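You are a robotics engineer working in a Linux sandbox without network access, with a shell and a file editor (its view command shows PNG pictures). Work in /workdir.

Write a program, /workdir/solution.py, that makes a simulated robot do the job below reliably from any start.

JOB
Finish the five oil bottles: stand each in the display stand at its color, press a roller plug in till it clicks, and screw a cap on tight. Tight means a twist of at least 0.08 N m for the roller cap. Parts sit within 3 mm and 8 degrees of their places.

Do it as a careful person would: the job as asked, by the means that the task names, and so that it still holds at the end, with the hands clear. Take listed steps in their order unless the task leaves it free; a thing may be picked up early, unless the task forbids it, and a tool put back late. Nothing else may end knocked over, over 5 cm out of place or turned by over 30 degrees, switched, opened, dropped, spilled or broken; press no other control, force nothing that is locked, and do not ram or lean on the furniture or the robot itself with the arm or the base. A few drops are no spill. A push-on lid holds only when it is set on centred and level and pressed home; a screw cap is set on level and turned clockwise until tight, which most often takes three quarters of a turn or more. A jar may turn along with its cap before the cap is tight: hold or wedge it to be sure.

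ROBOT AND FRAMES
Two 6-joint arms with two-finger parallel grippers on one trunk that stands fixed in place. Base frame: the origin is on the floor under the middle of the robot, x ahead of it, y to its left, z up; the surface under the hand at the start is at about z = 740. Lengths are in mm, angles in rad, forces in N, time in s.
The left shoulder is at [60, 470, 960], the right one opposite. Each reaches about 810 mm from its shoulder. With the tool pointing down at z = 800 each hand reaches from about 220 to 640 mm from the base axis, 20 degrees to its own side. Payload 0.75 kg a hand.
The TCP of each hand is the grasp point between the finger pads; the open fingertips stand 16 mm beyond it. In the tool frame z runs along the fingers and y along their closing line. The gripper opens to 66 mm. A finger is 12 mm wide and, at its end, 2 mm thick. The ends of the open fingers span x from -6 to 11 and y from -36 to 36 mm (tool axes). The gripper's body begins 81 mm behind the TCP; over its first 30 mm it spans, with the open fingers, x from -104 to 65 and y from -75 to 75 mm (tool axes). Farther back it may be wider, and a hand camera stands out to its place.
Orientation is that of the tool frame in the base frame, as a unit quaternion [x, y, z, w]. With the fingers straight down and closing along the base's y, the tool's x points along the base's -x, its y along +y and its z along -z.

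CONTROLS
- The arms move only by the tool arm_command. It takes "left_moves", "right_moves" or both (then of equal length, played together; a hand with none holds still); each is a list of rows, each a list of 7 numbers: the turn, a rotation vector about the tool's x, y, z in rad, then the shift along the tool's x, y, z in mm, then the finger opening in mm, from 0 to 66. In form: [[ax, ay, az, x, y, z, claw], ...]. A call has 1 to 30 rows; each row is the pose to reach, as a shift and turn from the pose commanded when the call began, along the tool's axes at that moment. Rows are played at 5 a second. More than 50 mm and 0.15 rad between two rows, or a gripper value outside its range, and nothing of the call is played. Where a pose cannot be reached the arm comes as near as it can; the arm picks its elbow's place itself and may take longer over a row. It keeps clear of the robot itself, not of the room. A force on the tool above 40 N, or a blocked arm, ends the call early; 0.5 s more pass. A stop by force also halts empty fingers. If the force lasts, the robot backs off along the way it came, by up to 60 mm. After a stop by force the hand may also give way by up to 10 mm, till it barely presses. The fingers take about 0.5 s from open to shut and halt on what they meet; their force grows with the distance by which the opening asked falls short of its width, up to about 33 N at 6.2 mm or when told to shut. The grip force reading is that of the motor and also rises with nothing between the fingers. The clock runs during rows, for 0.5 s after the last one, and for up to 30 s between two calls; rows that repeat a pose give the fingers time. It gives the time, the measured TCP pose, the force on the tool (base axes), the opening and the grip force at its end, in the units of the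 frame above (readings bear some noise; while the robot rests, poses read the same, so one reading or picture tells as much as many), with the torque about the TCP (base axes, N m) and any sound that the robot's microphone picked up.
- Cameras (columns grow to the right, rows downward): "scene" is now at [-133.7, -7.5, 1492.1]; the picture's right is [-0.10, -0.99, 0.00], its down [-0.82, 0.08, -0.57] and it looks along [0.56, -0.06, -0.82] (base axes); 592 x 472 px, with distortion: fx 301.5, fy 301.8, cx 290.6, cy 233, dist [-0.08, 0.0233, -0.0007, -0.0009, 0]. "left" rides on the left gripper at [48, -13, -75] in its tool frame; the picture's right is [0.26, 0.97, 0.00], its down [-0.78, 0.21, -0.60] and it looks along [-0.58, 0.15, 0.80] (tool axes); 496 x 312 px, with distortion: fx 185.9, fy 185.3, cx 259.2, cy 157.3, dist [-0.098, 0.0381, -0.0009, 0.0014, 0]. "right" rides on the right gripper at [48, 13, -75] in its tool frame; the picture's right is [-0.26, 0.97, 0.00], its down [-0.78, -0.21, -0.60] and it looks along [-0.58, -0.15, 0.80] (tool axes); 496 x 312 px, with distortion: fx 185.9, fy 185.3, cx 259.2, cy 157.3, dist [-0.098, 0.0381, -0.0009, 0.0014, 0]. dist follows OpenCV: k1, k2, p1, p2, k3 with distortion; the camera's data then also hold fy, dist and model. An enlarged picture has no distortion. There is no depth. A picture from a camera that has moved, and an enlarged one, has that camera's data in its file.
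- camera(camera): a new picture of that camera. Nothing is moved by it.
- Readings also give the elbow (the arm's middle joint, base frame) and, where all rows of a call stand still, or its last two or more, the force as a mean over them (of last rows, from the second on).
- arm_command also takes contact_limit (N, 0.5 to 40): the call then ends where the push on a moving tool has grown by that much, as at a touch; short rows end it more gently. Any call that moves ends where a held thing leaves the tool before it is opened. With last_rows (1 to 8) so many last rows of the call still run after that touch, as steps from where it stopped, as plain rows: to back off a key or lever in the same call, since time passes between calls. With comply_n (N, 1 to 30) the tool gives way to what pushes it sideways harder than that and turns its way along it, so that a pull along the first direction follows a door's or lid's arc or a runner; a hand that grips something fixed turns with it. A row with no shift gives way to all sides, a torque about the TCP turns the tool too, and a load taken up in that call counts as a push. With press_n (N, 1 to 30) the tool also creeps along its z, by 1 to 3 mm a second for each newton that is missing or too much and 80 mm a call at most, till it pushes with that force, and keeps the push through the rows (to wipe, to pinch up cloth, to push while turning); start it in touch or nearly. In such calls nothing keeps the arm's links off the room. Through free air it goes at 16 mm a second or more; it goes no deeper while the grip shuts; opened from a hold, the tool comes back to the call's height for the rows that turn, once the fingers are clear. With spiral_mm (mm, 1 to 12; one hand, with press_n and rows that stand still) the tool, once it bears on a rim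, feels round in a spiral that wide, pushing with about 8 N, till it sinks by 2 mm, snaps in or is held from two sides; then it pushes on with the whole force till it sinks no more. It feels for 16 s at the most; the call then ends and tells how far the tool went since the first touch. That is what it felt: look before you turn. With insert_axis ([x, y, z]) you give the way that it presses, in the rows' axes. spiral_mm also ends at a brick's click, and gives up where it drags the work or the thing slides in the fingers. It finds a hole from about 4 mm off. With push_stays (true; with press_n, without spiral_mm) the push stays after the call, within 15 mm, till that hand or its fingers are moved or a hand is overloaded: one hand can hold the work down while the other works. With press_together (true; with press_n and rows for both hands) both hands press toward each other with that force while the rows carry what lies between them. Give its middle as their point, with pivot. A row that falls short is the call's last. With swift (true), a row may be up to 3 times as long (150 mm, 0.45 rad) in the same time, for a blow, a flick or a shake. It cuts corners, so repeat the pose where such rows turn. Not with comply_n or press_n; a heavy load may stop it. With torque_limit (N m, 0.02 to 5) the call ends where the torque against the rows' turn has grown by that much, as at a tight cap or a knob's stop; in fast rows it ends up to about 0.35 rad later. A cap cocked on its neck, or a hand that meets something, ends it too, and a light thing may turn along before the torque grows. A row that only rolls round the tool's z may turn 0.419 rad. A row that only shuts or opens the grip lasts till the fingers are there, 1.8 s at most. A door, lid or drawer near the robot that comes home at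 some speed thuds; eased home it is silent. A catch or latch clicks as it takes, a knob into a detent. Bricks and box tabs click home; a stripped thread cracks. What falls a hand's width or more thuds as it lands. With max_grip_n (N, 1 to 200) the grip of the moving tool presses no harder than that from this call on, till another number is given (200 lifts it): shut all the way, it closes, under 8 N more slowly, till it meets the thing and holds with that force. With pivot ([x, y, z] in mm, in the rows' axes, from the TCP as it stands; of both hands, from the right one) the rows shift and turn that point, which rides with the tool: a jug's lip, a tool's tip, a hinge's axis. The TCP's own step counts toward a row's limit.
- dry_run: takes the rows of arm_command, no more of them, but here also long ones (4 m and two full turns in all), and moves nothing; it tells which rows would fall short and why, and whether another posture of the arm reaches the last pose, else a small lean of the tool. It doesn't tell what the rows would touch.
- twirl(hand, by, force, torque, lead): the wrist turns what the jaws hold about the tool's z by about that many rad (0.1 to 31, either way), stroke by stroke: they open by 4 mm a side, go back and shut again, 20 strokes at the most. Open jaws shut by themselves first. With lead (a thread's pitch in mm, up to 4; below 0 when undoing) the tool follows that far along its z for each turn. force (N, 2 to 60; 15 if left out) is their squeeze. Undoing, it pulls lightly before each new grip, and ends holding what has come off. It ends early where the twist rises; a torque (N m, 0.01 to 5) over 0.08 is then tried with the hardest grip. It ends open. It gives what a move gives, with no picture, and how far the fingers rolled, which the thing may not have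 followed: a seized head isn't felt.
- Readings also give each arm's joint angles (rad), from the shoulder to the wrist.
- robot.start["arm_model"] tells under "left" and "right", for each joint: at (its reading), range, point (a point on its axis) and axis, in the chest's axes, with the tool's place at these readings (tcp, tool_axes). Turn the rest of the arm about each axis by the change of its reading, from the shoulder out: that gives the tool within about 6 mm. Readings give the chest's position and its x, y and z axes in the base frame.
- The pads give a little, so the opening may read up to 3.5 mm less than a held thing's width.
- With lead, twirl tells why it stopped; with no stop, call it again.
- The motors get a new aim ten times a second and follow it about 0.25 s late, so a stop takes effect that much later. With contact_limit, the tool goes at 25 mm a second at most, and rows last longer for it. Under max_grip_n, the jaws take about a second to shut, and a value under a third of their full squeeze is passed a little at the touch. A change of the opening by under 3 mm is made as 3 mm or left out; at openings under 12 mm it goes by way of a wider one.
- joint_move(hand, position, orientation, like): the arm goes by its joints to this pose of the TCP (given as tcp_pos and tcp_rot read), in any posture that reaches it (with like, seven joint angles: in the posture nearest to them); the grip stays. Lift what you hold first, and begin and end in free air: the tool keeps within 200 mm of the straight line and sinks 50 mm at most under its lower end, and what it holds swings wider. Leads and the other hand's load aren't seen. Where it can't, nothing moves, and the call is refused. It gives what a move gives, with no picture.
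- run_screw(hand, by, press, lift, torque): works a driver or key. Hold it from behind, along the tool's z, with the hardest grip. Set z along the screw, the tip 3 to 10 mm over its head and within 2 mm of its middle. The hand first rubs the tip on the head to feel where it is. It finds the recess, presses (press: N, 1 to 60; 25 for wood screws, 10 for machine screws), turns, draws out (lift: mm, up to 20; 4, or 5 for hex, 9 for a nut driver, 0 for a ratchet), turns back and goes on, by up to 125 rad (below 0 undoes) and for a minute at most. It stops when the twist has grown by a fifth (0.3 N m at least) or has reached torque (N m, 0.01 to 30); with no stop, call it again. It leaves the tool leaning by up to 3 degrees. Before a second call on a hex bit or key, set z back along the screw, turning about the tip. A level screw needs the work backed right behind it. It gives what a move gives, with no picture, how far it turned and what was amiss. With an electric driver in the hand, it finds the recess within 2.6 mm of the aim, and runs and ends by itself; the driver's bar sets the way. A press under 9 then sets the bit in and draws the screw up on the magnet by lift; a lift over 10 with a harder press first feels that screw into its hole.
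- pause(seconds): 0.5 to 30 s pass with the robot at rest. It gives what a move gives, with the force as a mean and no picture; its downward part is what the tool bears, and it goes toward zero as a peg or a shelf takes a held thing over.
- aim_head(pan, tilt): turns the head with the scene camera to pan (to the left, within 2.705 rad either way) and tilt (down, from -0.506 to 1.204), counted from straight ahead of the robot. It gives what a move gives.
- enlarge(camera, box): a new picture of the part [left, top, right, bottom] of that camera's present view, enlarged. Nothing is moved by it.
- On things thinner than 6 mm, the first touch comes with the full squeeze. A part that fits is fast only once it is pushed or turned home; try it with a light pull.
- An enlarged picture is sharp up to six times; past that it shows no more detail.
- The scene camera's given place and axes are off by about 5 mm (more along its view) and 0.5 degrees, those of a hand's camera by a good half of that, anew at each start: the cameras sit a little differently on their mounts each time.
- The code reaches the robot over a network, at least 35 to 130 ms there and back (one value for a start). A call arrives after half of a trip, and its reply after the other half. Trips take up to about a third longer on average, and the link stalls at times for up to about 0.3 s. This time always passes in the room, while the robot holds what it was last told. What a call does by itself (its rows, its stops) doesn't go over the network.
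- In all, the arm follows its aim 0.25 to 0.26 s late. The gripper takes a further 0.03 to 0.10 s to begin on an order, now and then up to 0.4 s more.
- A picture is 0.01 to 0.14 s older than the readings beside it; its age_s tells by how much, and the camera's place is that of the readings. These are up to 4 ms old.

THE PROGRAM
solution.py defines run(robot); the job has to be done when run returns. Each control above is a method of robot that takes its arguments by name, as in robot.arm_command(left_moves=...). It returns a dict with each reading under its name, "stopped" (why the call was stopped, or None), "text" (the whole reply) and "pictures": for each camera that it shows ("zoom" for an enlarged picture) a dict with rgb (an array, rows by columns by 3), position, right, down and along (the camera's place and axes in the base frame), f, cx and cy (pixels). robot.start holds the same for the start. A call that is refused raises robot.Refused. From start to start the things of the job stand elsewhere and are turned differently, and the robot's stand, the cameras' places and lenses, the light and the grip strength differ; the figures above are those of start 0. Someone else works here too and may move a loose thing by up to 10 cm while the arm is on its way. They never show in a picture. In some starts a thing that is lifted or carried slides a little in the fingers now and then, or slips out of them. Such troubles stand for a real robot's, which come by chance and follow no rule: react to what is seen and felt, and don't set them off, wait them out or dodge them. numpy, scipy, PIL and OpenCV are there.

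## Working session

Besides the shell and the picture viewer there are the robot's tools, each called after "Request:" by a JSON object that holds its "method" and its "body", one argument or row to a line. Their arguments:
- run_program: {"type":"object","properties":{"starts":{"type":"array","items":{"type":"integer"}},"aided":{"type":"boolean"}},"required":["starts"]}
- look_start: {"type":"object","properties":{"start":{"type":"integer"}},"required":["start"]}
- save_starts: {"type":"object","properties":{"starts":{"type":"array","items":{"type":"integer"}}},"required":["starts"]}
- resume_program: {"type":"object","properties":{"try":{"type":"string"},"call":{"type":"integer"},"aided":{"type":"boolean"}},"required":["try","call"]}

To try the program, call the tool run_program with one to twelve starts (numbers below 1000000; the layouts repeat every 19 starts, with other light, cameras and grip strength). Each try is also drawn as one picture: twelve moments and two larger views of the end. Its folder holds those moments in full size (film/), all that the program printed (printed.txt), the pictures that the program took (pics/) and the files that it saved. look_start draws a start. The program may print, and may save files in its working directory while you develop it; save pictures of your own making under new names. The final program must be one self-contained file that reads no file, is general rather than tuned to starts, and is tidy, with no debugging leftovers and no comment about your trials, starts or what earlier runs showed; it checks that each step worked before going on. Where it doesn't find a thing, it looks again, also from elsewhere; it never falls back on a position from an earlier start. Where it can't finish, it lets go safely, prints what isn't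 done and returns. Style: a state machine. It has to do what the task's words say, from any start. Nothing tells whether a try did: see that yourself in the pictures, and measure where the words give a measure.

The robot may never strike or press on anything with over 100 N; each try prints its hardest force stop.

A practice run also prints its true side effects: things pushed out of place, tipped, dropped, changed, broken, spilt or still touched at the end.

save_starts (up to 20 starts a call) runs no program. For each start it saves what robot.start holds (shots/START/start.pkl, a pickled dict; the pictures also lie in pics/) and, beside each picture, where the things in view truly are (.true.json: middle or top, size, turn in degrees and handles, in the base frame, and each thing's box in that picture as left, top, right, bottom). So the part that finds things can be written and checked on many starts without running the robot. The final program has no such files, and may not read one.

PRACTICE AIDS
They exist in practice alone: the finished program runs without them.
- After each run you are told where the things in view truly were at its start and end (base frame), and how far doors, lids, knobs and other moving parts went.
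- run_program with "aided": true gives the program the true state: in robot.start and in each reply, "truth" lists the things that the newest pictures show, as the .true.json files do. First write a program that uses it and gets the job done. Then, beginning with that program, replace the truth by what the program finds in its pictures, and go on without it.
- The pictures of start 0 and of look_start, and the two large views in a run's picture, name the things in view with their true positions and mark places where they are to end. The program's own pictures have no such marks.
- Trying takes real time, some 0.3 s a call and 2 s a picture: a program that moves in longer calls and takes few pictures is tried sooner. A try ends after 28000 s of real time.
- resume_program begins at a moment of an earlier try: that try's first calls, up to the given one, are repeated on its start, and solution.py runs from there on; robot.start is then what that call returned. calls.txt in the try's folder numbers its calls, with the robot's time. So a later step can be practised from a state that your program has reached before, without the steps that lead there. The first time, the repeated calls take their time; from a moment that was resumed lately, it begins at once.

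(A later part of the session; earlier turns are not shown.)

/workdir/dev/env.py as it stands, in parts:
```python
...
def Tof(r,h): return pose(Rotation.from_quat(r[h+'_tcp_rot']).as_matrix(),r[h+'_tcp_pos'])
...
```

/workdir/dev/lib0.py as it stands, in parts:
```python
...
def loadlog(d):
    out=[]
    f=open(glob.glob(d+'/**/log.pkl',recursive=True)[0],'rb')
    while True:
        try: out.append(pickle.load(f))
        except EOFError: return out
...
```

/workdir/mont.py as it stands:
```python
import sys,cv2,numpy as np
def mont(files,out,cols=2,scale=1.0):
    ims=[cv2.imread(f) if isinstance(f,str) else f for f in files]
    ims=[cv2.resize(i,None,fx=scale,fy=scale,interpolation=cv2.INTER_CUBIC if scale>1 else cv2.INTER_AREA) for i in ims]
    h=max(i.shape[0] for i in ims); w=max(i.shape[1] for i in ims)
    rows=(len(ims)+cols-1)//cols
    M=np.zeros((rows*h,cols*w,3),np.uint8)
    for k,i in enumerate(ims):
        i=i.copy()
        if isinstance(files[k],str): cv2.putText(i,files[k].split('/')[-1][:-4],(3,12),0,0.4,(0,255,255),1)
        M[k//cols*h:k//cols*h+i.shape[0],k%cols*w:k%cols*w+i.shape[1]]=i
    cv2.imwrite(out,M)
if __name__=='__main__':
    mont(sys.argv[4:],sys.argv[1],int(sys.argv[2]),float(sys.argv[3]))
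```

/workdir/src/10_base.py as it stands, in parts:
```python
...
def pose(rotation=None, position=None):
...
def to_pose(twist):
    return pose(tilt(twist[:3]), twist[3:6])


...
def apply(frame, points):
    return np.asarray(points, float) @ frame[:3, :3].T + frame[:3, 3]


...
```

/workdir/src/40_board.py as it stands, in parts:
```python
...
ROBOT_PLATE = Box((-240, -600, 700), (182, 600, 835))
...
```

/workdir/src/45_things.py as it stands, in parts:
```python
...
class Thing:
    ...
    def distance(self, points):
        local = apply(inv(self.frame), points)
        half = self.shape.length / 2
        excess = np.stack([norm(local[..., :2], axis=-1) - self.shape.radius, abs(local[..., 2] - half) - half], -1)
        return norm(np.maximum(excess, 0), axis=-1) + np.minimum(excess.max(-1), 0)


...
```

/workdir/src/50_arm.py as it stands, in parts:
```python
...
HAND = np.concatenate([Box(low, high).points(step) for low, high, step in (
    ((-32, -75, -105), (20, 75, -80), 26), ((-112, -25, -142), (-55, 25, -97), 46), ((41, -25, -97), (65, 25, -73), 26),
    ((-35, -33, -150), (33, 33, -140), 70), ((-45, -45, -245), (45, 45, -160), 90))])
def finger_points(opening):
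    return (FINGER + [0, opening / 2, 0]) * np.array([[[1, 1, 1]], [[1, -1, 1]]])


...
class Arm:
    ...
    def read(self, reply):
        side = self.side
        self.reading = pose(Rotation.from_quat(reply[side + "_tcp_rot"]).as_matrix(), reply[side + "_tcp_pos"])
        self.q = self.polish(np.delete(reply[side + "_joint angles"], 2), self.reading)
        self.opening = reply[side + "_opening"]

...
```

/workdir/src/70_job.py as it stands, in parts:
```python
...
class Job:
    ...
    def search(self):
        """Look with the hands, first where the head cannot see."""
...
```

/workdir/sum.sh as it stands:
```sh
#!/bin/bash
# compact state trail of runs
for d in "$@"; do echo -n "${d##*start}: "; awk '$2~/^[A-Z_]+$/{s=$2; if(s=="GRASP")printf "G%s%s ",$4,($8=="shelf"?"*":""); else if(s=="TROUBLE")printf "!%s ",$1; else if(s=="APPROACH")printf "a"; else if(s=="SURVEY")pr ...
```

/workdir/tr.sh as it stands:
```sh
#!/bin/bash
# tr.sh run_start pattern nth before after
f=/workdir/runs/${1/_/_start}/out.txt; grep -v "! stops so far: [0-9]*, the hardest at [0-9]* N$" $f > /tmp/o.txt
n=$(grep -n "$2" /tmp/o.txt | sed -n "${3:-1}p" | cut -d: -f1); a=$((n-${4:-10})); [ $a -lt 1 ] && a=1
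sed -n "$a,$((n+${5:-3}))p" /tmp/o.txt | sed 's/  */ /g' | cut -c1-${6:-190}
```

```bash
cd /workdir && grep -c "out of reach" runs/03[1-4]_*/out.txt | grep -v ":0"; grep -h "out of reach" runs/0[23]*/out.txt | sed 's/  */ /g' | cut -c1-200 | head -30; grep -n "ROBOT_PLATE" -n src/*.py; sed -n 1,60p src/40_board.py
```

```text
runs/031_start61/out.txt:6
runs/031_start63/out.txt:1
runs/034_start61/out.txt:2
 173 ! right hand out of reach, approached as far as the arm can: row 9 (row 9: the arm would meet the robot's body; short by 12.0 mm and 0.0 rad)
 176 ! right hand out of reach, approached as far as the arm can: row 6 (row 6: the arm would meet the robot's body; short by 8.0 mm and 0.0 rad)
 180 ! right hand out of reach, approached as far as the arm can: row 8 (row 8: the arm would meet the robot's body; short by 6.0 mm and 0.0 rad)
 201 ! left hand out of reach, approached as far as the arm can: row 12 (row 12: the arm would meet the robot's body; short by 12.0 mm and 0.0 rad)
 204 ! left hand out of reach, approached as far as the arm can: row 9 (row 9: the arm would meet the robot's body; short by 8.0 mm and 0.0 rad)
 276 ! left hand out of reach, approached as far as the arm can: row 12 (row 12: the arm would meet the robot's body; short by 3.0 mm and 0.0 rad)
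 218 ! right hand out of reach, approached as far as the arm can: row 1 (row 1: the arm can't take that pose from this posture; short by 0.0 mm and 0.052 rad)
 180 ! right hand out of reach, approached as far as the arm can: row 9 (row 9: the arm would meet the robot's body; short by 6.0 mm and 0.0 rad)
 183 ! right hand out of reach, approached as far as the arm can: row 7 (row 7: the arm would meet the robot's body; short by 10.0 mm and 0.0 rad)
src/40_board.py:67:ROBOT_PLATE = Box((-240, -600, 700), (182, 600, 835))
src/40_board.py:115:        return (np.eye(4), ROBOT_PLATE), (self.board @ LEAFLET_FOOT, LEAFLET), (self.board, TOWEL), (self.board, WALL)
src/70_job.py:67:            stand_off = [max(spot[0], ROBOT_PLATE.high[0] + 70), spot[1] - 50 * arm.kin.sense, 0]


# ------------------------------------------------------ board, stand, racks

class Box:
    def __init__(self, low, high):
        self.low, self.high = np.array(low, float), np.array(high, float)

    def corners(self):
        return grid(*zip(self.low, self.high))

    def points(self, step):
        return grid(*(np.linspace(a, b, int((b - a) / step) + 2) for a, b in zip(self.low, self.high)))

    def distance(self, points):
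        excess = np.maximum(self.low - points, points - self.high)
        return norm(np.maximum(excess, 0), axis=-1) + np.minimum(excess.max(-1), 0)

    def screens(self, points, eye):
        """Whether the box stands between each point and the eye."""
        rays = eye - points + 1e-9
        near, far = (self.low + 0.3 - points) / rays, (self.high - 0.3 - points) / rays
        return np.maximum(np.minimum(near, far).max(-1), 0) < np.minimum(np.maximum(near, far).min(-1), 1)


def screened(solids, points, eye):
    return np.any([box.screens(apply(inv(frame), points), apply(inv(frame), eye)) for frame, box in solids], 0)


def rectangle_edges(low, high, height, step, brink):
    """Rows of place, tangent and whether a side face lies below."""
    corners = np.array([[low[0], low[1], height], [high[0], low[1], height],
                        [high[0], high[1], height], [low[0], high[1], height]])
    rows = []
    for a, b in zip(corners, np.roll(corners, -1, 0)):
        count = int(norm(b - a) / step)
        rows.extend([*(a + (b - a) * (k + 0.5) / count), *unit(b - a), brink] for k in range(count))
    return np.array(rows)


class Block(Box):
    """A wooden block with a row of five holes, in the board's frame (z = 0 on its top)."""

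    def __init__(self, centre, half, top, row, pitch, radius, floor):
        super().__init__([*np.subtract(centre, half), 0], [*np.add(centre, half), top])
        self.top = top
        self.holes = np.array([[row, centre[1] + k * pitch, floor] for k in range(-2, 3)], float)
        rims = [[*([x, y, top] + radius * spoke[:, 0]), *spoke[:, 1], False]
                for x, y, _ in self.holes for spoke in turn(2, np.arange(16) * np.pi / 8)]
        self.edges = np.r_[rectangle_edges(self.low, self.high, top, 5.5, True), rims]


TABLE_TOP = 740.0
BOARD = Box((-140, -320, -9), (140, 320, 0))
STAND = Block((45, 0), (36, 122), 26.3, 52.8, 47, 10.4, 8.0)
BOTTLE_RACK = Block((-70, 179), (21, 121), 14.0, -70, 48, 10.7, 4.0)
PLUG_RACK = Block((-85, -180), (15, 110.5), 10.0, -85, 45, 5.5, 4.0)
PATCHES = np.array([[24.0, y, STAND.top] for y in STAND.holes[:, 1]])
PATCH_HALF = np.array([8.7, 16.5, 0])
BOARD_EDGES = np.r_[rectangle_edges(BOARD.low, BOARD.high, -1.5, 7, True), BOTTLE_RACK.edges, PLUG_RACK.edges]
```

```bash
cd /workdir && ./sum.sh runs/034_start* | cut -c1-700; cat dev/t_calls.py
```

```text
58: SV aGb2 aGb3 aGb1 aGb4 aGb0 aGp aGp* aGp aGp* aGp aGp* aGp PH aGp* aGp aGc sst aGc sst aGc sst aGc sst aGc* aGc sst R  749 END [5, 5, 5, 5, 5] t1863 cpu 235
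61: SV aGb4 aGb2 aGb3 aGb1 SV SEARCH aGb0 !198 SV aGb0 !243 SV aGb0 !277 SV aGb0 !307 SV aGb0 !337 SV aGb0 !367 SV aGb0* !398 SV aGb0* !431 SV SV SEARCH aGp !474 SV aGp !506 SV aGp* !538 SV aGp* !571 SV aGp* !604 SV aGp !636 SV aGp* !668 SV aGp* !700 SV aGp* !733 SV aGp* !766 SV aGp !798 SV aGp* !830 SV aGp* !862 SV aGp* !895 SV aGp* !928 SV aGp !959 SV aGp* !990 SV aGp* !1021 SV aGp* !1054 SV aGp* !1086 SV aGp !1118 SV aGp* !1149 1151 END [0, 1, 1, 1, 1] t3271 cpu 1446
64: SV aGb4 aGb3 aGb2 aGb0 aGb1* aGb1 aGp aGp aGp* aGp aGp* aGp PH !379 SV PH aGp* aGp PH aGc sst aGc sst aGc sst aGc sst aGc sst R  772 END [5, 5, 5, 5, 5] t1932 cpu 234
67: SV aGb3 aGb1 aGb4 aGb0 aGb2* aGb2 aGp aGp aaGp aGp* aGp aGp* aGp aGc sst aGc sst aGc sst aGc sst aGc* aGc sst R  752 END [5, 5, 5, 5, 5] t1809 cpu 217
68: SV aGb3 aGb2 aGb0 aGb4* aGb4 !200 SV aGb4 aGb1* aGb1 aGp aGp aGp aGp aGp* aGp aGc sst aGc sst aGc sst aGc sst aGc* aGc sst R  763 END [5, 5, 5, 5, 5] t1886 cpu 224
69: SV aGb4 aGb2 aGb1 aGb0 aGb3* aGb3 aGp PH !235 SV PH aGp* aGp aaGp* aGp aGp* aGp aGp* aGp aGp* aGp PH aGc sst aGc sst aGc sst aGc sst aGc* aGc sst R  808 END [5, 5, 5, 5, 5] t1954 cpu 252
70: SV aGb2 aGb3 aGb1 aGb4 aGb0 aGp aaGp aGp* aGp aGp* aGp aGp* aGp aGc sst aGc sst aGc sst aGc* aGc sst aGc* aGc sst R  698 END [5, 5, 5, 5, 5] t1801 cpu 239
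71: SV aGb3 aGb4 aGb2 aGb1 aGb0 aGp aGp aGp aGp aGp* aGp aGc sst aGc sst aGc sst aGc* aGc sst aGc* aGc sst R  748 END [5, 5, 5, 5, 5] t1783 cpu 189
72: SV aGb3 aGb2 aGb0 aGb4* aGb4 aGb1* aGb1 aGp aGp aGp aGp* aGp aGp* aGp aGc sst aGc sst aGc sst aGc* aGc sst aGc* aGc sst R  778 END [5, 5, 5, 5, 5] t1861 cpu 223
73: SV aGb3 aGb2 aGb0 aGb4* aGb4 aGb1* aGb1 aGp aGp aGp aGp* aGp aGp* aGp aGc sst aGc sst aGc sst aGc* aGc sst aGc* aGc sst R  734 END [5, 5, 5, 5, 5] t1832 cpu 199
74: SV aGb2 !62 !65 !67 !69 !71 !73 !75 SV aGb2 aGb1 aGb0 aGb3* aGb3 aGb4* aGb4 aGp aGp* aGp aGp* aGp aGp* aGp aGp* aGp PH aGc sst aGc sst aGc* aGc sst aGc* aGc sst aGc* aGc sst R  815 END [5, 5, 5, 5, 5] t2093 cpu 323
75: SV aGb2 aGb3 aGb4 aGb0 aGb1* aGb1 aGp aaGp aGp aGp* aGp aGp* aGp aGp* aGp aGc sst aGc sst aaGc sst aGc* aGc sst aGc* aGc sst R  768 END [5, 5, 5, 5, 5] t1916 cpu 229
exec(open('/workdir/dev/env.py').read())
np.set_printoptions(precision=1)
d,h,a,b=sys.argv[1],sys.argv[2],int(sys.argv[3]),int(sys.argv[4])
lg=loadlog(d); c=Tof(lg[0][3],h)
for n,name,kw,r in lg:
    if 'refused' in r or name.startswith('note'): continue
    if name=='joint_move' and kw['hand']==h: c=pose(Rotation.from_quat(kw['orientation']).as_matrix(),kw['position'])
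    elif name=='arm_command' and h+'_moves' in kw: c=c@to_pose(np.array(kw[h+'_moves'][-1][:6]))
    else: continue
    T=Tof(r,h)
    if a<=n<=b: print(n,name[:3],len(kw.get(h+'_moves',[])),T[:3,3],'T-c',(T-c)[:3,3],'F',np.array(r[h+'_wrist_force']),'op',r[h+'_opening'],r[h+'_grip_force'],(r['stopped'] or '')[:60])
    if r['stopped']: c=T
```

```bash
cd /workdir && cat dev/env.py | head -40; cat > dev/t_oor.py <<'E'
exec(open('/workdir/dev/env.py').read())
np.set_printoptions(precision=1)
import re
for d in sys.argv[1:]:
  lg=loadlog(d)
  for h in('left','right'):
    c=Tof(lg[0][3],h)
    for n,name,kw,r in lg:
        if 'refused' in r or name.startswith('note'): continue
        c0=c
        if name=='joint_move' and kw['hand']==h: c=pose(Rotation.from_quat(kw['orientation']).as_matrix(),kw['position'])
        elif name=='arm_command' and h+'_moves' in kw: c=c@to_pose(np.array(kw[h+'_moves'][-1][:6]))
        else: continue
        T=Tof(r,h)
        if 'out of reach' in r['text']:
            l=[l for l in r['text'].split('\n') if 'out of reach' in l][0]; print(d,n,l, '| stopped',r['stopped'])
            k=int(re.search(r'row (\d+)',l).group(1)); rows=kw[h+'_moves']
            for i in range(max(k-3,0),len(rows)):
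                F=c0@to_pose(np.array(rows[i][:6]))
                P=np.concatenate([HAND,*finger_points(rows[i][6])]); dd=ROBOT_PLATE.distance(apply(F,P))
                print('  ',i+1,F[:3,3],'z',F[:3,2].round(2).tolist(),'x',F[:3,0].round(2).tolist(),'op %.0f'%rows[i][6],'plate dist %.0f at'%dd.min(),P[dd.argmin()],apply(F,P[dd.argmin()]))
            print('   end',T[:3,3],r[h+'_elbow'],[k for k in r if not k.startswith(('left','right'))])
        if r['stopped']: c=T
E
python3 dev/t_oor.py runs/034_start61 runs/031_start61 runs/031_start63 2>&1 | cut -c1-220 | head -70
```

```text
import glob,sys,os
sys.path.insert(0,'/workdir'); sys.path.insert(0,'/workdir/dev')
from lib0 import loadlog,loadpic,picmap
from mont import mont
import pickle,json
for f in sorted(glob.glob('/workdir/src/*.py')): exec(compile(open(f).read(),f,'exec'))
np.set_printoptions(precision=2,suppress=True,linewidth=220)
def Tof(r,h): return pose(Rotation.from_quat(r[h+'_tcp_rot']).as_matrix(),r[h+'_tcp_pos'])
def series(d,h='right'):
    lg=loadlog(d); st=lg[0][3]; kin=Kinematics(st['arm_model'][h],st['chest position']); c=Tof(st,h); out=[]
    class A: pass
    a=A(); a.kin=kin
    for n,name,kw,r in lg:
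        if 'refused' in r: continue
        if name=='joint_move' and kw['hand']==h: c=pose(Rotation.from_quat(kw['orientation']).as_matrix(),kw['position'])
        elif name=='arm_command' and h+'_moves' in kw: c=c@to_pose(np.array(kw[h+'_moves'][-1]))
        else: continue
        q=Arm.polish(a,np.delete(r[h+'_joint angles'],2),Tof(r,h))
        if r['stopped']: c=Tof(r,h)
        out.append(dict(n=n,name=name,kw=kw,r=r,c=c,q=q,a=kin.nearest(c,q),T=Tof(r,h)))
    return kin,out
def draw(view,bench,things,im=None,col=(0,255,0),k=1):
    if im is None: im=cv2.resize(view.image[...,::-1].astype(np.uint8),None,fx=k,fy=k,interpolation=cv2.INTER_CUBIC)
    for t in things:
        for p in visible_edges(view,bench,t.shape,t.frame,max(.7,3/k/view.scale(t.centre)))[1]:
            p=np.rint((p+.5)*k-.5).astype(int); im[p[1],p[0]]=col
    return im
def truething(t):
    sh=[s for s in PARTS if t['name'].endswith(s.name)]
    if not sh: return None
    sh=sh[0]; c=np.array(t['centre'],float)
    o=Thing(sh,lying(sh,c,(t['yaw']+(90 if sh is BOTTLE else -90))*DEG) if t['tilt']>45 else pose(None,c-UP*sh.length/2)); o.name=t['name']; return o
def survey_data(d):
    lg=loadlog(d); T={}
    for n,name,kw,r in lg:
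        for t in r.get('truth',[]): T[(t['name'],tuple(np.round(np.array(t['centre'])/8)))]=t
    c=[t['centre'] for t in T.values() if 'board' in t['name']][0]
    things=[x for x in map(truething,T.values()) if x]
    zs=[View(loadpic(d,n)) for n,name,kw,r in lg if name=='enlarge']
    full=[View(loadpic(d,n)) for n,name,kw,r in lg if name=='camera' and kw['camera']=='scene'][0]
runs/034_start61 180 right hand out of reach, approached as far as the arm can: row 9 (row 9: the arm would meet the robot's body; short by 6.0 mm and 0.0 rad) | stopped None
   7 [200.4 103.6 871.7] z [-0.39, 0.37, -0.84] x [0.6, -0.59, -0.54] op 40 plate dist 19 at [ 8.0 22.0 16.0] [183.5  89.1 854.2]
   8 [200.5 103.6 859.9] z [-0.39, 0.37, -0.84] x [0.6, -0.59, -0.54] op 40 plate dist 8 at [ 8.0 22.0 16.0] [183.6  89.1 842.4]
   9 [200.6 103.7 848.1] z [-0.39, 0.37, -0.84] x [0.6, -0.59, -0.54] op 40 plate dist -0 at [ 0.7 20.0 16.0] [180.8  94.9 834.6]
   10 [200.6 103.7 848.1] z [-0.39, 0.37, -0.84] x [0.6, -0.59, -0.54] op 40 plate dist -0 at [ 0.7 20.0 16.0] [180.8  94.9 834.6]
   11 [200.6 103.7 848.1] z [-0.39, 0.37, -0.84] x [0.6, -0.59, -0.54] op 40 plate dist -0 at [ 0.7 20.0 16.0] [180.8  94.9 834.6]
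   end [201.9 101.9 851.0] [164.9, -230.0, 1117.9] ['stopped', 'text', 'time_s', 'chest position', 'chest axes', 'head pan, tilt', 'truth', 'pictures']
runs/034_start61 183 right hand out of reach, approached as far as the arm can: row 7 (row 7: the arm would meet the robot's body; short by 10.0 mm and 0.0 rad) | stopped None
   5 [201.3 103.1 837.2] z [-0.39, 0.37, -0.84] x [0.6, -0.59, -0.54] op 34 plate dist -2 at [-5.0 21.2 10.0] [179.5  94.7 831.6]
   6 [200.8 103.2 828.6] z [-0.39, 0.37, -0.84] x [0.6, -0.59, -0.54] op 34 plate dist -3 at [-7.0 23.3  4.0] [178.8  92.2 829.2]
   7 [200.6 103.3 819.9] z [-0.39, 0.38, -0.84] x [0.6, -0.59, -0.54] op 34 plate dist -4 at [-9.5 26.2 -4.0] [178.2  88.6 828.6]
   8 [200.6 103.3 819.9] z [-0.39, 0.38, -0.84] x [0.6, -0.59, -0.54] op 34 plate dist -4 at [-9.5 26.2 -4.0] [178.2  88.6 828.6]
   9 [200.6 103.3 819.9] z [-0.39, 0.38, -0.84] x [0.6, -0.59, -0.54] op 34 plate dist -4 at [-9.5 26.2 -4.0] [178.2  88.6 828.6]
   end [202.6 102.1 831.9] [166.9, -225.9, 1109.9] ['stopped', 'text', 'time_s', 'chest position', 'chest axes', 'head pan, tilt', 'truth', 'pictures']
runs/031_start61 201 left hand out of reach, approached as far as the arm can: row 12 (row 12: the arm would meet the robot's body; short by 12.0 mm and 0.0 rad) | stopped None
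   10 [197.3 270.1 852.4] z [-0.35, -0.03, -0.94] x [0.14, -0.99, -0.03] op 32 plate dist 8 at [ 8.0 16.0 16.0] [178.0 259.4 842.8]
   11 [197.6 270.1 839.8] z [-0.35, -0.03, -0.94] x [0.14, -0.99, -0.03] op 32 plate dist -5 at [ 0.7 16.0 16.0] [177.2 266.7 830.4]
   12 [197.8 270.2 827.2] z [-0.35, -0.03, -0.94] x [0.15, -0.99, -0.03] op 32 plate dist -7 at [-5.0 20.2 10.0] [174.9 271.9 825.0]
   13 [198.1 270.3 814.6] z [-0.35, -0.02, -0.94] x [0.15, -0.99, -0.03] op 32 plate dist -7 at [-9.5 25.2 -4.0] [174.8 276.1 827.4]
   14 [198.4 270.4 802.0] z [-0.35, -0.02, -0.94] x [0.15, -0.99, -0.03] op 32 plate dist -8 at [-13.0  29.0 -14.0] [174.5 279.3 825.6]
   15 [198.4 270.4 802.0] z [-0.35, -0.02, -0.94] x [0.15, -0.99, -0.03] op 32 plate dist -8 at [-13.0  29.0 -14.0] [174.5 279.3 825.6]
   16 [198.4 270.4 802.0] z [-0.35, -0.02, -0.94] x [0.15, -0.99, -0.03] op 32 plate dist -8 at [-13.0  29.0 -14.0] [174.5 279.3 825.6]
   end [200.2 268.8 842.1] [123.1, 412.1, 1253.9] ['stopped', 'text', 'time_s', 'chest position', 'chest axes', 'head pan, tilt', 'truth', 'pictures']
runs/031_start61 204 left hand out of reach, approached as far as the arm can: row 9 (row 9: the arm would meet the robot's body; short by 8.0 mm and 0.0 rad) | stopped None
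   7 [199.1 269.4 803.4] z [-0.34, -0.03, -0.94] x [0.15, -0.99, -0.02] op 26 plate dist -4 at [-13.0  26.0 -14.0] [177.9 278.9 825.7]
   8 [198.9 269.6 793.7] z [-0.34, -0.03, -0.94] x [0.15, -0.99, -0.02] op 26 plate dist -5 at [-17.0  30.0 -26.0] [177.5 282.7 828.8]
   9 [198.7 269.7 783.9] z [-0.34, -0.03, -0.94] x [0.15, -0.99, -0.03] op 26 plate dist -5 at [-17.0  30.0 -26.0] [177.3 282.7 819.1]
   10 [198.4 269.9 774.2] z [-0.34, -0.03, -0.94] x [0.15, -0.99, -0.03] op 26 plate dist -5 at [-21.0  35.0 -40.0] [176.6 286.3 824.4]
   11 [198.4 269.9 774.2] z [-0.34, -0.03, -0.94] x [0.15, -0.99, -0.03] op 26 plate dist -5 at [-21.0  35.0 -40.0] [176.6 286.3 824.4]
   12 [198.4 269.9 774.2] z [-0.34, -0.03, -0.94] x [0.15, -0.99, -0.03] op 26 plate dist -5 at [-21.0  35.0 -40.0] [176.6 286.3 824.4]
   end [200.8 268.4 831.9] [127.9, 407.2, 1251.1] ['stopped', 'text', 'time_s', 'chest position', 'chest axes', 'head pan, tilt', 'truth', 'pictures']
runs/031_start61 276 left hand out of reach, approached as far as the arm can: row 12 (row 12: the arm would meet the robot's body; short by 3.0 mm and 0.0 rad) | stopped None
   10 [198.3 269.6 802.6] z [-0.34, -0.03, -0.94] x [0.15, -0.99, -0.02] op 27 plate dist -6 at [-13.0  26.7 -14.0] [176.3 279.0 825.3]
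   11 [198.2 269.6 793.3] z [-0.34, -0.03, -0.94] x [0.15, -0.99, -0.02] op 27 plate dist -6 at [-17.0  30.7 -26.0] [176.0 282.6 828.7]
   12 [198.1 269.7 784.0] z [-0.34, -0.03, -0.94] x [0.15, -0.99, -0.03] op 27 plate dist -6 at [-17.0  30.7 -26.0] [176.0 282.5 819.4]
   13 [198.3 269.4 774.7] z [-0.34, -0.02, -0.94] x [0.15, -0.99, -0.03] op 27 plate dist -6 at [-21.0  35.7 -40.0] [175.8 285.7 825.2]
   14 [198.3 269.4 774.7] z [-0.34, -0.02, -0.94] x [0.15, -0.99, -0.03] op 27 plate dist -6 at [-21.0  35.7 -40.0] [175.8 285.7 825.2]
   15 [198.3 269.4 774.7] z [-0.34, -0.02, -0.94] x [0.15, -0.99, -0.03] op 27 plate dist -6 at [-21.0  35.7 -40.0] [175.8 285.7 825.2]
   end [201.0 268.9 845.4] [118.9, 415.0, 1255.1] ['stopped', 'text', 'time_s', 'chest position', 'chest axes', 'head pan, tilt', 'truth', 'pictures']
runs/031_start61 173 right hand out of reach, approached as far as the arm can: row 9 (row 9: the arm would meet the robot's body; short by 12.0 mm and 0.0 rad) | stopped None
   7 [200.3 102.5 870.4] z [-0.39, 0.37, -0.84] x [0.6, -0.59, -0.54] op 40 plate dist 18 at [ 8.0 22.0 16.0] [183.5  88.0 852.8]
   8 [200.4 102.5 858.7] z [-0.39, 0.37, -0.84] x [0.6, -0.59, -0.54] op 40 plate dist 6 at [ 8.0 22.0 16.0] [183.6  88.0 841.1]
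   9 [200.5 102.6 847.1] z [-0.39, 0.37, -0.84] x [0.6, -0.59, -0.54] op 40 plate dist -2 at [ 0.7 22.0 16.0] [179.3  92.4 833.4]
   10 [200.5 102.6 847.1] z [-0.39, 0.37, -0.84] x [0.6, -0.59, -0.54] op 40 plate dist -2 at [ 0.7 22.0 16.0] [179.3  92.4 833.4]
   11 [200.5 102.6 847.1] z [-0.39, 0.37, -0.84] x [0.6, -0.59, -0.54] op 40 plate dist -2 at [ 0.7 22.0 16.0] [179.3  92.4 833.4]
   end [199.1 100.1 851.4] [165.1, -232.0, 1121.0] ['stopped', 'text', 'time_s', 'chest position', 'chest axes', 'head pan, tilt', 'truth', 'pictures']
runs/031_start61 176 right hand out of reach, approached as far as the arm can: row 6 (row 6: the arm would meet the robot's body; short by 8.0 mm and 0.0 rad) | stopped None
   4 [198.9 102.0 846.1] z [-0.4, 0.37, -0.84] x [0.6, -0.59, -0.55] op 34 plate dist -2 at [ 0.7 19.0 16.0] [179.7  94.0 832.5]
   5 [200.4 105.1 840.4] z [-0.39, 0.38, -0.84] x [0.6, -0.58, -0.55] op 34 plate dist -3 at [-3.0 19.0 16.0] [179.1  99.3 828.6]
   6 [201.7 107.7 833.8] z [-0.39, 0.39, -0.84] x [0.6, -0.58, -0.55] op 34 plate dist -2 at [-5.0 21.2 10.0] [180.1  99.2 828.0]
   7 [202.2 108.4 824.9] z [-0.39, 0.39, -0.84] x [0.6, -0.58, -0.55] op 34 plate dist -2 at [-7.0 23.3  4.0] [180.2  97.3 825.2]
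   8 [202.2 108.4 824.9] z [-0.39, 0.39, -0.84] x [0.6, -0.58, -0.55] op 34 plate dist -2 at [-7.0 23.3  4.0] [180.2  97.3 825.2]
   9 [202.2 108.4 824.9] z [-0.39, 0.39, -0.84] x [0.6, -0.58, -0.55] op 34 plate dist -2 at [-7.0 23.3  4.0] [180.2  97.3 825.2]
   end [198.1 100.5 843.2] [166.1, -230.0, 1117.0] ['stopped', 'text', 'time_s', 'chest position', 'chest axes', 'head pan, tilt', 'truth', 'pictures']
runs/031_start61 180 right hand out of reach, approached as far as the arm can: row 8 (row 8: the arm would meet the robot's body; short by 6.0 mm and 0.0 rad) | stopped None
   6 [201.2 106.2 822.9] z [-0.39, 0.38, -0.84] x [0.6, -0.58, -0.55] op 34 plate dist -3 at [-9.5 26.2 -4.0] [178.8  91.4 831.4]
   7 [202.1 107.8 820.0] z [-0.39, 0.39, -0.84] x [0.6, -0.58, -0.55] op 34 plate dist -2 at [-9.5 26.2 -4.0] [179.6  93.1 828.4]
   8 [202.3 108.1 815.4] z [-0.39, 0.39, -0.84] x [0.6, -0.58, -0.55] op 34 plate dist -2 at [-9.5 26.2 -4.0] [179.8  93.4 823.7]
   9 [202.5 108.4 810.8] z [-0.39, 0.38, -0.84] x [0.6, -0.58, -0.54] op 34 plate dist -3 at [-13.0  30.0 -14.0] [179.1  89.1 829.4]
   10 [202.5 108.4 810.8] z [-0.39, 0.38, -0.84] x [0.6, -0.58, -0.54] op 34 plate dist -3 at [-13.0  30.0 -14.0] [179.1  89.1 829.4]
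   11 [202.5 108.4 810.8] z [-0.39, 0.38, -0.84] x [0.6, -0.58, -0.54] op 34 plate dist -3 at [-13.0  30.0 -14.0] [179.1  89.1 829.4]
   end [197.5  97.5 838.3] [166.0, -230.1, 1116.2] ['stopped', 'text', 'time_s', 'chest position', 'chest axes', 'head pan, tilt', 'truth', 'pictures']
runs/031_start63 218 right hand out of reach, approached as far as the arm can: row 1 (row 1: the arm can't take that pose from this posture; short by 0.0 mm and 0.052 rad) | stopped None
   1 [ 543.7 -211.9  770.1] z [0.29, -0.4, -0.87] x [0.44, -0.75, 0.5] op 29 plate dist 250 at [-112.0   25.0 -142.0] [431.6 -84.1 836.6]
   2 [ 543.7 -211.9  770.1] z [0.29, -0.4, -0.87] x [0.44, -0.75, 0.5] op 29 plate dist 250 at [-112.0   25.0 -142.0] [431.6 -84.1 836.6]
   3 [ 543.7 -211.9  770.1] z [0.29, -0.4, -0.87] x [0.44, -0.75, 0.5] op 29 plate dist 250 at [-112.0   25.0 -142.0] [431.6 -84.1 836.6]
   4 [ 550.8 -208.6  800.8] z [0.33, -0.39, -0.86] x [0.42, -0.76, 0.5] op 29 plate dist 256 at [-112.0   25.0 -142.0] [436.2 -81.9 865.2]
   5 [ 557.9 -205.3  831.6] z [0.36, -0.37, -0.86] x [0.4, -0.77, 0.5] op 29 plate dist 266 at [-112.0   25.0 -142.0] [441.0 -79.6 893.8]
   6 [ 557.4 -205.9  843.1] z [0.36, -0.37, -0.86] x [0.4, -0.77, 0.5] op 29 plate dist 268 at [-112.0   25.0 -142.0] [440.6 -80.0 905.2]
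   7 [ 556.9 -206.4  854.7] z [0.36, -0.37, -0.86] x [0.4, -0.77, 0.5] op 29 plate dist 271 at [-112.0   25.0 -142.0] [440.2 -80.4 916.7]
```

```bash
cd /workdir && ./tr.sh 034_74 "slipped out" 1 12 30 200; python3 dev/t_calls.py runs/034_start74 right 54 80 | cut -c1-150;  python3 dev/t_calls.py runs/034_start74 left 54 80 | cut -c1-150
```

```text
 46 obs +c 429,-342S 0.94/0.0; +c 448,-219L-152 0.80/0.5; +c 444,-291L32 0.77/0.3; +p 297,-259L20 0.72; =p 377,-106L-4 0.71; +p 396,-395L7 0.68; +p 375,-291L-150 0.68; +p 376,-174L-20 0.55;
 47 obs =c 429,-342S 0.93/0.6; =c 444,-291L32 0.78/0.6; =p 297,-259L20 0.69; =p 396,-395L9 0.69; =p 374,-291L-154 0.55;
 48 obs =b0 359,111S 0.83; =b1 303,136S 0.74;
 49 obs =b0 360,111S 0.83; +b2 412,38S 0.81;
 50 obs =c 429,-342S 0.94/1.1; =c 448,-219L-152 0.80/0.8; =c 444,-291L32 0.78/0.8; +c 506,-232L55 0.77/0.0; +c 589,-317L69 0.68/0.0; =p 377,-107L-4 0.70; =p 377,-174L-21 0.55; =p 375,-292L-153 0.54;
 51 obs =c 429,-342S 0.94/1.5; =c 444,-291L32 0.79/1.0; =c 448,-219L-152 0.79/1.1; =c 506,-232L55 0.78/0.0; =c 596,-318L75 0.76/0.0; =p 396,-396L8 0.69; =p 375,-291L-153 0.57;
 51 APPROACH t98 b2 412,38S 0.81 -> 2 right cost 0.1 lean 32 skew -0 open 34
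 55 obs =b2 413,39S 0.82;
 55 GRASP t157 b2 413,39S 0.82 -> 2 right cost 0.1 lean 32 skew -0 open 34
 58 fit grasp share 0.82/209 [-0.1 -0.6] [-0.6 -0.1 0.7] err [-1.3 -0.2 0.8] tilt 0/1
 60 line [-0.7 -0.5 -0.1]
 62 CARRY t179 opening 13.3
 62 TROUBLE the bottle slipped out of the fingers
 62 RECOVER t179 
 65 TROUBLE the bottle slipped out of the fingers
 65 RECOVER t189 
 67 TROUBLE the bottle slipped out of the fingers
 67 RECOVER t195 
 69 TROUBLE the bottle slipped out of the fingers
 69 RECOVER t201 
 71 TROUBLE the bottle slipped out of the fingers
 71 RECOVER t207 
 73 TROUBLE the bottle slipped out of the fingers
 73 RECOVER t213 
 75 ! stopped in row 12 (right hand): the held thing left the tool; the commanded pose is now the measured one
 75 TROUBLE the right arm stopped in row 12 (right hand): the held thing left the tool; the commanded pose is now the measured one
 75 RECOVER t220 
 79 follow [0.0 0.0 0.0] [ 0.0 0.0 -0.0]
 82 examine 2 stage 0 gap 0.0 stand [482.0 -60.0 763.0] t0
 82 SURVEY t238 
 84 follow [0.0 0.0 0.0] [ 0.0 0.0 -0.0]
 85 obs =b0 359,111S 0.85; =b3 253,174L179 0.79; =b1 303,136S 0.73;
 86 obs =b0 359,111S 0.87; =b3 253,174L179 0.80; =p 377,-106L-4 0.69; -c 429,40U 0.63/0.8;
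 87 obs =c 425,-338S 0.92/2.0; =c 448,-219L-152 0.80/1.4; =c 444,-291L32 0.77/1.1; =p 297,-259L21 0.72; =p 396,-395L9 0.72; =p 377,-106L-4 0.71; =p 375,-291L-150 0.67; =p 377,-174L-20 0.54;
 88 obs +b2 466,-330L45 0.71; =c 425,-338S 0.90/2.3; =c 444,-291L32 0.78/1.2; =p 297,-259L21 0.71; =p 396,-395L9 0.69; =p 375,-291L-151 0.59;
 89 obs =b0 359,111S 0.82; =b1 303,136S 0.75;
 90 obs =b0 360,111S 0.83;
 91 obs =b2 466,-331L45 0.73; =c 448,-220L-152 0.80/1.6; =c 444,-291L32 0.79/1.3; =c 589,-316L70 0.69/0.0; =p 377,-107L-4 0.70; =p 375,-292L-150 0.60; =p 377,-174L-21 0.55;
 92 obs =c 425,-338S 0.90/2.6; =c 444,-291L32 0.80/1.4; =c 448,-220L-152 0.79/1.7; =c 596,-318L75 0.76/0.0; =p 396,-396L8 0.69; =p 375,-291L-150 0.66;
 92 APPROACH t244 b2 466,-331L45 0.73 -> 2 right cost 0.2 lean 56 skew -0 open 34
 95 obs =b2 470,-330L46 0.81; =c 447,-290L31 0.93/1.1; =c 428,-337S 0.76/3.0; =p 378,-290L-148 0.72;
 95 GRASP t302 b2 470,-330L46 0.81 -> 2 right cost 0.2 lean 56 skew -0 open 34
 98 fit grasp share 0.86/218 [-0.0 -0.4] [ 0.0 -0.2 0.1] err [ 0.4 0.3 -0.3] tilt 90/89
56 arm 27 [414.1  42.9 843.4] T-c [-0.3 -2.3 -5.0] F [0.3 2.3 4.5] op 40.1 0.0 
59 arm 8 [414.2  42.4 816.3] T-c [ 0.8 -2.2 -3.9] F [2.5 4.2 4.1] op 34.0 0.1 
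60 arm 5 [413.2  42.2 802.0] T-c [-0.2 -2.4 -4.3] F [2.1 4.1 3.5] op 34.0 0.1 
61 arm 3 [412.9  42.2 800.9] T-c [-0.5 -2.4 -5.4] F [-0.3 -0.2  5.0] op 18.4 31.1 
62 arm 12 [410.8  43.9 913.7] T-c [ -4.4  -3.8 -36.8] F [-1.5 -1.9 -7.4] op 13.3 31.3 
63 arm 3 [411.1  43.1 913.8] T-c [ -1.0  -2.6 -16.4] F [2.1 3.6 1.0] op 13.3 30.4 
64 arm 30 [ 516.2 -348.9  919.6] T-c [ -2.0   0.8 -17.1] F [14.1  1.2 -1.8] op 13.3 31.3 
65 arm 10 [ 525.5 -351.4  835.0] T-c [ 7.3  1.7 15.4] F [ 3.8 -0.8 18.3] op 13.3 31.0 
66 arm 10 [ 525.4 -350.0  919.2] T-c [ -4.8  -1.7 -23.8] F [-1.3  0.6 -7.8] op 13.3 31.1 
67 arm 12 [ 523.2 -347.0  834.5] T-c [ 5.6  3.8 14.9] F [-3.5  0.2 17.2] op 13.5 31.3 
68 arm 11 [ 522.9 -344.6  919.1] T-c [ -5.0  -0.8 -23.8] F [-1.3  0.4 -7.8] op 13.5 30.8 
69 arm 12 [ 523.1 -349.1  832.6] T-c [ 4.9  4.0 13.0] F [ 0.1  1.0 16.7] op 13.7 30.8 
70 arm 11 [ 521.4 -346.1  919.7] T-c [ -6.4  -0.2 -23.1] F [-0.7  0.0 -7.4] op 13.3 30.8 
71 arm 12 [ 523.8 -347.5  831.5] T-c [ 5.6  5.6 11.9] F [ 3.8  3.1 15.9] op 13.3 31.3 
72 arm 11 [ 524.3 -345.3  919.4] T-c [ -4.2  -1.1 -23.5] F [-1.8  0.2 -8.7] op 13.3 31.5 
73 arm 12 [ 520.7 -349.2  829.6] T-c [ 2.5  3.9 10.0] F [-1.0  2.1 12.3] op 13.3 31.4 
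74 arm 11 [ 520.2 -347.0  919.2] T-c [ -5.2  -1.1 -23.4] F [-2.1 -0.6 -7.9] op 13.3 31.1 
75 arm 12 [ 516.4 -353.1  816.3] T-c [-1.8  0.0 -3.3] F [-4.0  0.4 -0.2] op 0.0 24.1 stopped in row 12 (right hand): the held thing left the tool
76 arm 11 [ 519.5 -351.8  893.1] T-c [ -3.3  -1.4 -13.7] F [-1.8  0.4 -6.8] op 8.0 0.1 
77 joi 0 [ 519.5 -351.7  893.3] T-c [-2.6 -0.3 -9.2] F [-3.3 -0.1 -0.3] op 8.0 0.0 
78 arm 21 [ 303.1 -512.0 1001.0] T-c [ 1.5 -0.6 -5.1] F [ 9.5 -1.6  1.9] op 8.0 0.0 
80 arm 30 [451.6 -79.2 882.9] T-c [-4.0 -5.4 -7.4] F [ -7.1 -10.6   0.3] op 65.9 0.1 
```

```bash
cd /workdir && ./tr.sh 034_69 "TROUBLE" 1 22 26 200; ./tr.sh 034_68 "TROUBLE" 1 34 8 200
```

```text
 185 line [-0.8 -0.4 -0.8]
 186 line [-0.3 -0.3 -0.4]
 187 CHECK t429 
 190 examine 3 stage 1 gap 0.0 bottle [ -0.6 -0.6 791.0] t0 stand [ 527.0 -163.0 763.0] t0
 190 APPROACH t433 p 323,-290L-37 0.79 -> 4 right cost 0.4 lean 61 skew -0 open 29
 193 obs =p 325,-289L-37 0.69; =p 370,-207L-75 0.68; =p 426,-308L-98 0.54;
 193 GRASP t438 p 325,-289L-37 0.69 -> 4 right cost 0.6 lean 61 skew -0 open 25
 196 fit grasp share 0.84/177 [-0.2 1.6] [-0.3 0.0 -0.1] err [ 1.0 -0.1 0.2] tilt 93/93
 198 line [-1.5 0.4 0.8]
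 202 CARRY t456 opening 12.5
 203 fit check_load share 0.74/79 [ 0.8 -0.2] [-0.5 0.2 -0.2] err [ 1.4 -0.1 1.0] tilt 92/93
 204 INSERT t463 
 205 fit check_load share 0.74/81 [0.2 0.3] [-0.1 0.1 -0.0] err [-2.4 -0.2 -0.5] tilt 1/0
 206 no locate
 207 fit seat share 0.78/118 [-0.1 -0.4] [-0.8 -0.4 -0.9] err [-1.3 0.2 -0.4] tilt 0/0
 208 line [-0.2 -1.0 0.2]
 209 line [1.6 1.0 4.9]
 217 press False sank [-0.2 1.7 -7.6] steps 7
 218 CHECK t480 
 221 examine 4 stage 2 gap -0.5 bottle [ -0.6 0.4 791.0] t0 plug [ -2.6 1.4 836.0] t11 stand [ 529.0 -163.0 763.0] t0
 221 PRESS_HOME t485 
 235 ! stopped in row 3 (right hand): the force on the tool passed its limit at 40 N (the readings are from after the stop); the commanded pose is now the measured one
 235 TROUBLE the right arm stopped in row 3 (right hand): the force on the tool passed its limit at 40 N (the readings are from after the stop); the commanded pose is now the measured one
 235 RECOVER t506 
 240 follow [ 0.0 0.0 -0.0] [-3.7 -1.6 0.1]
 244 examine 4 stage 2 gap 0.6 bottle [ 0.3 0.6 791.0] t0 plug [ -0.7 -0.4 832.0] t6 stand [ 529.0 -163.0 763.0] t0
 244 SURVEY t528 
 246 follow [ 0.0 0.0 -0.0] [-3.7 -0.6 -0.3]
 247 obs
 248 obs =p 368,-208L-76 0.74;
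 249 obs =c 497,-304L-55 0.81/1.7; =c 508,-369L10 0.80/1.8; =c 493,-411L63 0.80/0.0; =p 368,-208L-76 0.72; =p 427,-370L56 0.64; =p 423,-310L-105 0.61; =p 428,-403L138 0.55;
 250 obs =c 508,-369L10 0.80/1.9; =c 493,-411L62 0.73/0.0; =p 428,-370L57 0.60; =p 429,-403L133 0.56;
 251 obs
 252 obs
 253 obs =c 497,-304L-53 0.84/1.9; =c 593,-302L-35 0.81/1.2; =c 508,-369L10 0.81/2.1; =c 493,-411L59 0.80/0.0; =c 596,-365L-156 0.79/1.0; =p 423,-310L-102 0.65; =p 427,-370L57 0.64;
 254 obs =c 497,-304L-55 0.81/2.1; =c 508,-369L10 0.80/2.2; =c 596,-365L-156 0.79/1.3; =c 493,-411L63 0.75/0.0; =p 429,-403L134 0.63; =p 428,-370L57 0.59;
 254 PRESS_HOME t534 
 262 ! heard: snap
 263 press True sank [-0.5 -1.0 -1.3] steps 3
 264 CHECK t580 
 267 examine 4 stage 3 gap -0.3 bottle [ 0.1 0.5 791.0] t0 plug [ 0.1 0.5 830.0] t4 stand [ 529.0 -163.0 763.0] t0
 267 APPROACH t584 p 368,-208L-76 0.72 -> shelf p 408,-150L119 0.00 right cost 1.1 lean 90 skew 0 open 29
 270 obs =p 370,-206L-77 0.74; =p 426,-309L-99 0.67;
 270 GRASP t593 p 370,-206L-77 0.74 -> shelf p 408,-150L119 0.00 right cost 1.1 lean 90 skew -0 open 29
 273 fit grasp share 0.73/164 [-0.3 1.4] [-0.1 -0.4 -0.4] err [-0.3 -0.2 -0.1] tilt 93/94
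 275 line [0.2 0.5 0.9]
 277 CARRY t611 opening 13.1
 277 SHELVE t611 
 280 line [0.2 0.5 0.5]
 136 SHELVE t338 
 139 line [-0.1 -1.2 1.4]
 140 APPROACH t355 b4 510,214L90 0.80 -> 4 left cost 0.1 lean 46 skew 0 open 34
 143 obs =b4 506,213L89 0.84;
 143 GRASP t361 b4 506,213L89 0.84 -> 4 left cost 0.1 lean 46 skew 0 open 34
 146 fit grasp share 0.91/250 [0.1 0.3] [ 0.3 0.3 -1.0] err [ 0.2 0.7 -0.1] tilt 90/89
 148 line [-0.2 -0.5 0.1]
 150 CARRY t376 opening 18.5
 151 fit check_load share 0.84/151 [-0.4 -0.8] [-0.3 -0.4 -0.0] err [ 0.1 -0.1 0.3] tilt 90/88
 153 INSERT t384 
 154 fit check_load share 0.71/128 [0.3 1.3] [-0.2 0.3 -0.4] err [ 1.1 -0.4 0.4] tilt 2/1
 156 line [-1.5 0.6 -1.5]
 158 line [ 0.5 -1.3 7.9]
 160 fit check_load share 0.71/129 [ 0.0 -0.0] [-0.2 0.1 0.1] err [ 0.9 0.9 -1.2] tilt 1/0
 162 line [ 0.3 -0.2 3.1]
 163 line [1.8 0.2 7.1]
 165 fit check_load share 0.72/131 [0.0 0.1] [-0.2 0.1 0.1] err [ 1.5 0.7 -0.9] tilt 1/0
 167 line [1.1 0.5 0.7]
 169 line [ 0.8 -1.7 8.3]
 171 fit check_load share 0.63/114 [-0.2 -0.5] [-0.3 -0.3 0.3] err [ 0.6 1.5 -0.7] tilt 0/1
 173 line [-2.3 0.5 -3.8]
 176 line [1.9 0.5 6.1]
 178 fit check_load share 0.69/125 [0.1 0.2] [-0.0 0.0 -0.1] err [ 1.0 1.5 -0.9] tilt 1/1
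 180 line [ 0.6 -0.7 1.4]
 181 line [0.8 0.0 7.0]
 183 fit check_load share 0.69/125 [0.3 0.5] [-0.1 0.4 -0.1] err [ 0.3 1.0 -0.5] tilt 1/1
 185 line [-0.8 2.0 0.7]
 187 line [-0.0 -1.4 8.1]
 189 fit check_load share 0.71/127 [ 0.2 -0.0] [-0.0 0.1 0.0] err [ 1.0 1.0 -0.5] tilt 1/0
 191 line [ 1.3 -0.2 0.4]
 193 line [ 1.1 -1.4 7.9]
 195 fit check_load share 0.64/116 [-0.0 0.1] [-0.2 -0.0 0.1] err [ 1.4 1.1 -0.3] tilt 0/0
 197 line [-1.4 0.4 -3.6]
 199 line [1.1 0.1 5.9]
 200 TROUBLE the bottle would not go in
 200 RECOVER t439 
 204 line [-0.2 -0.5 1.0]
 208 follow [0.0 0.0 0.0] [-3.3 1.0 0.5]
 212 examine 4 stage 0 gap 0.0 stand [531.0 -62.0 763.0] t0
 212 SURVEY t474 
 214 follow [0.0 0.0 0.0] [0.0 0.0 0.0]
 215 obs =b1 372,187S 0.84; =b4 506,211L89 0.81;
 216 obs =b1 372,187S 0.82; =b4 506,211L89 0.80;
```

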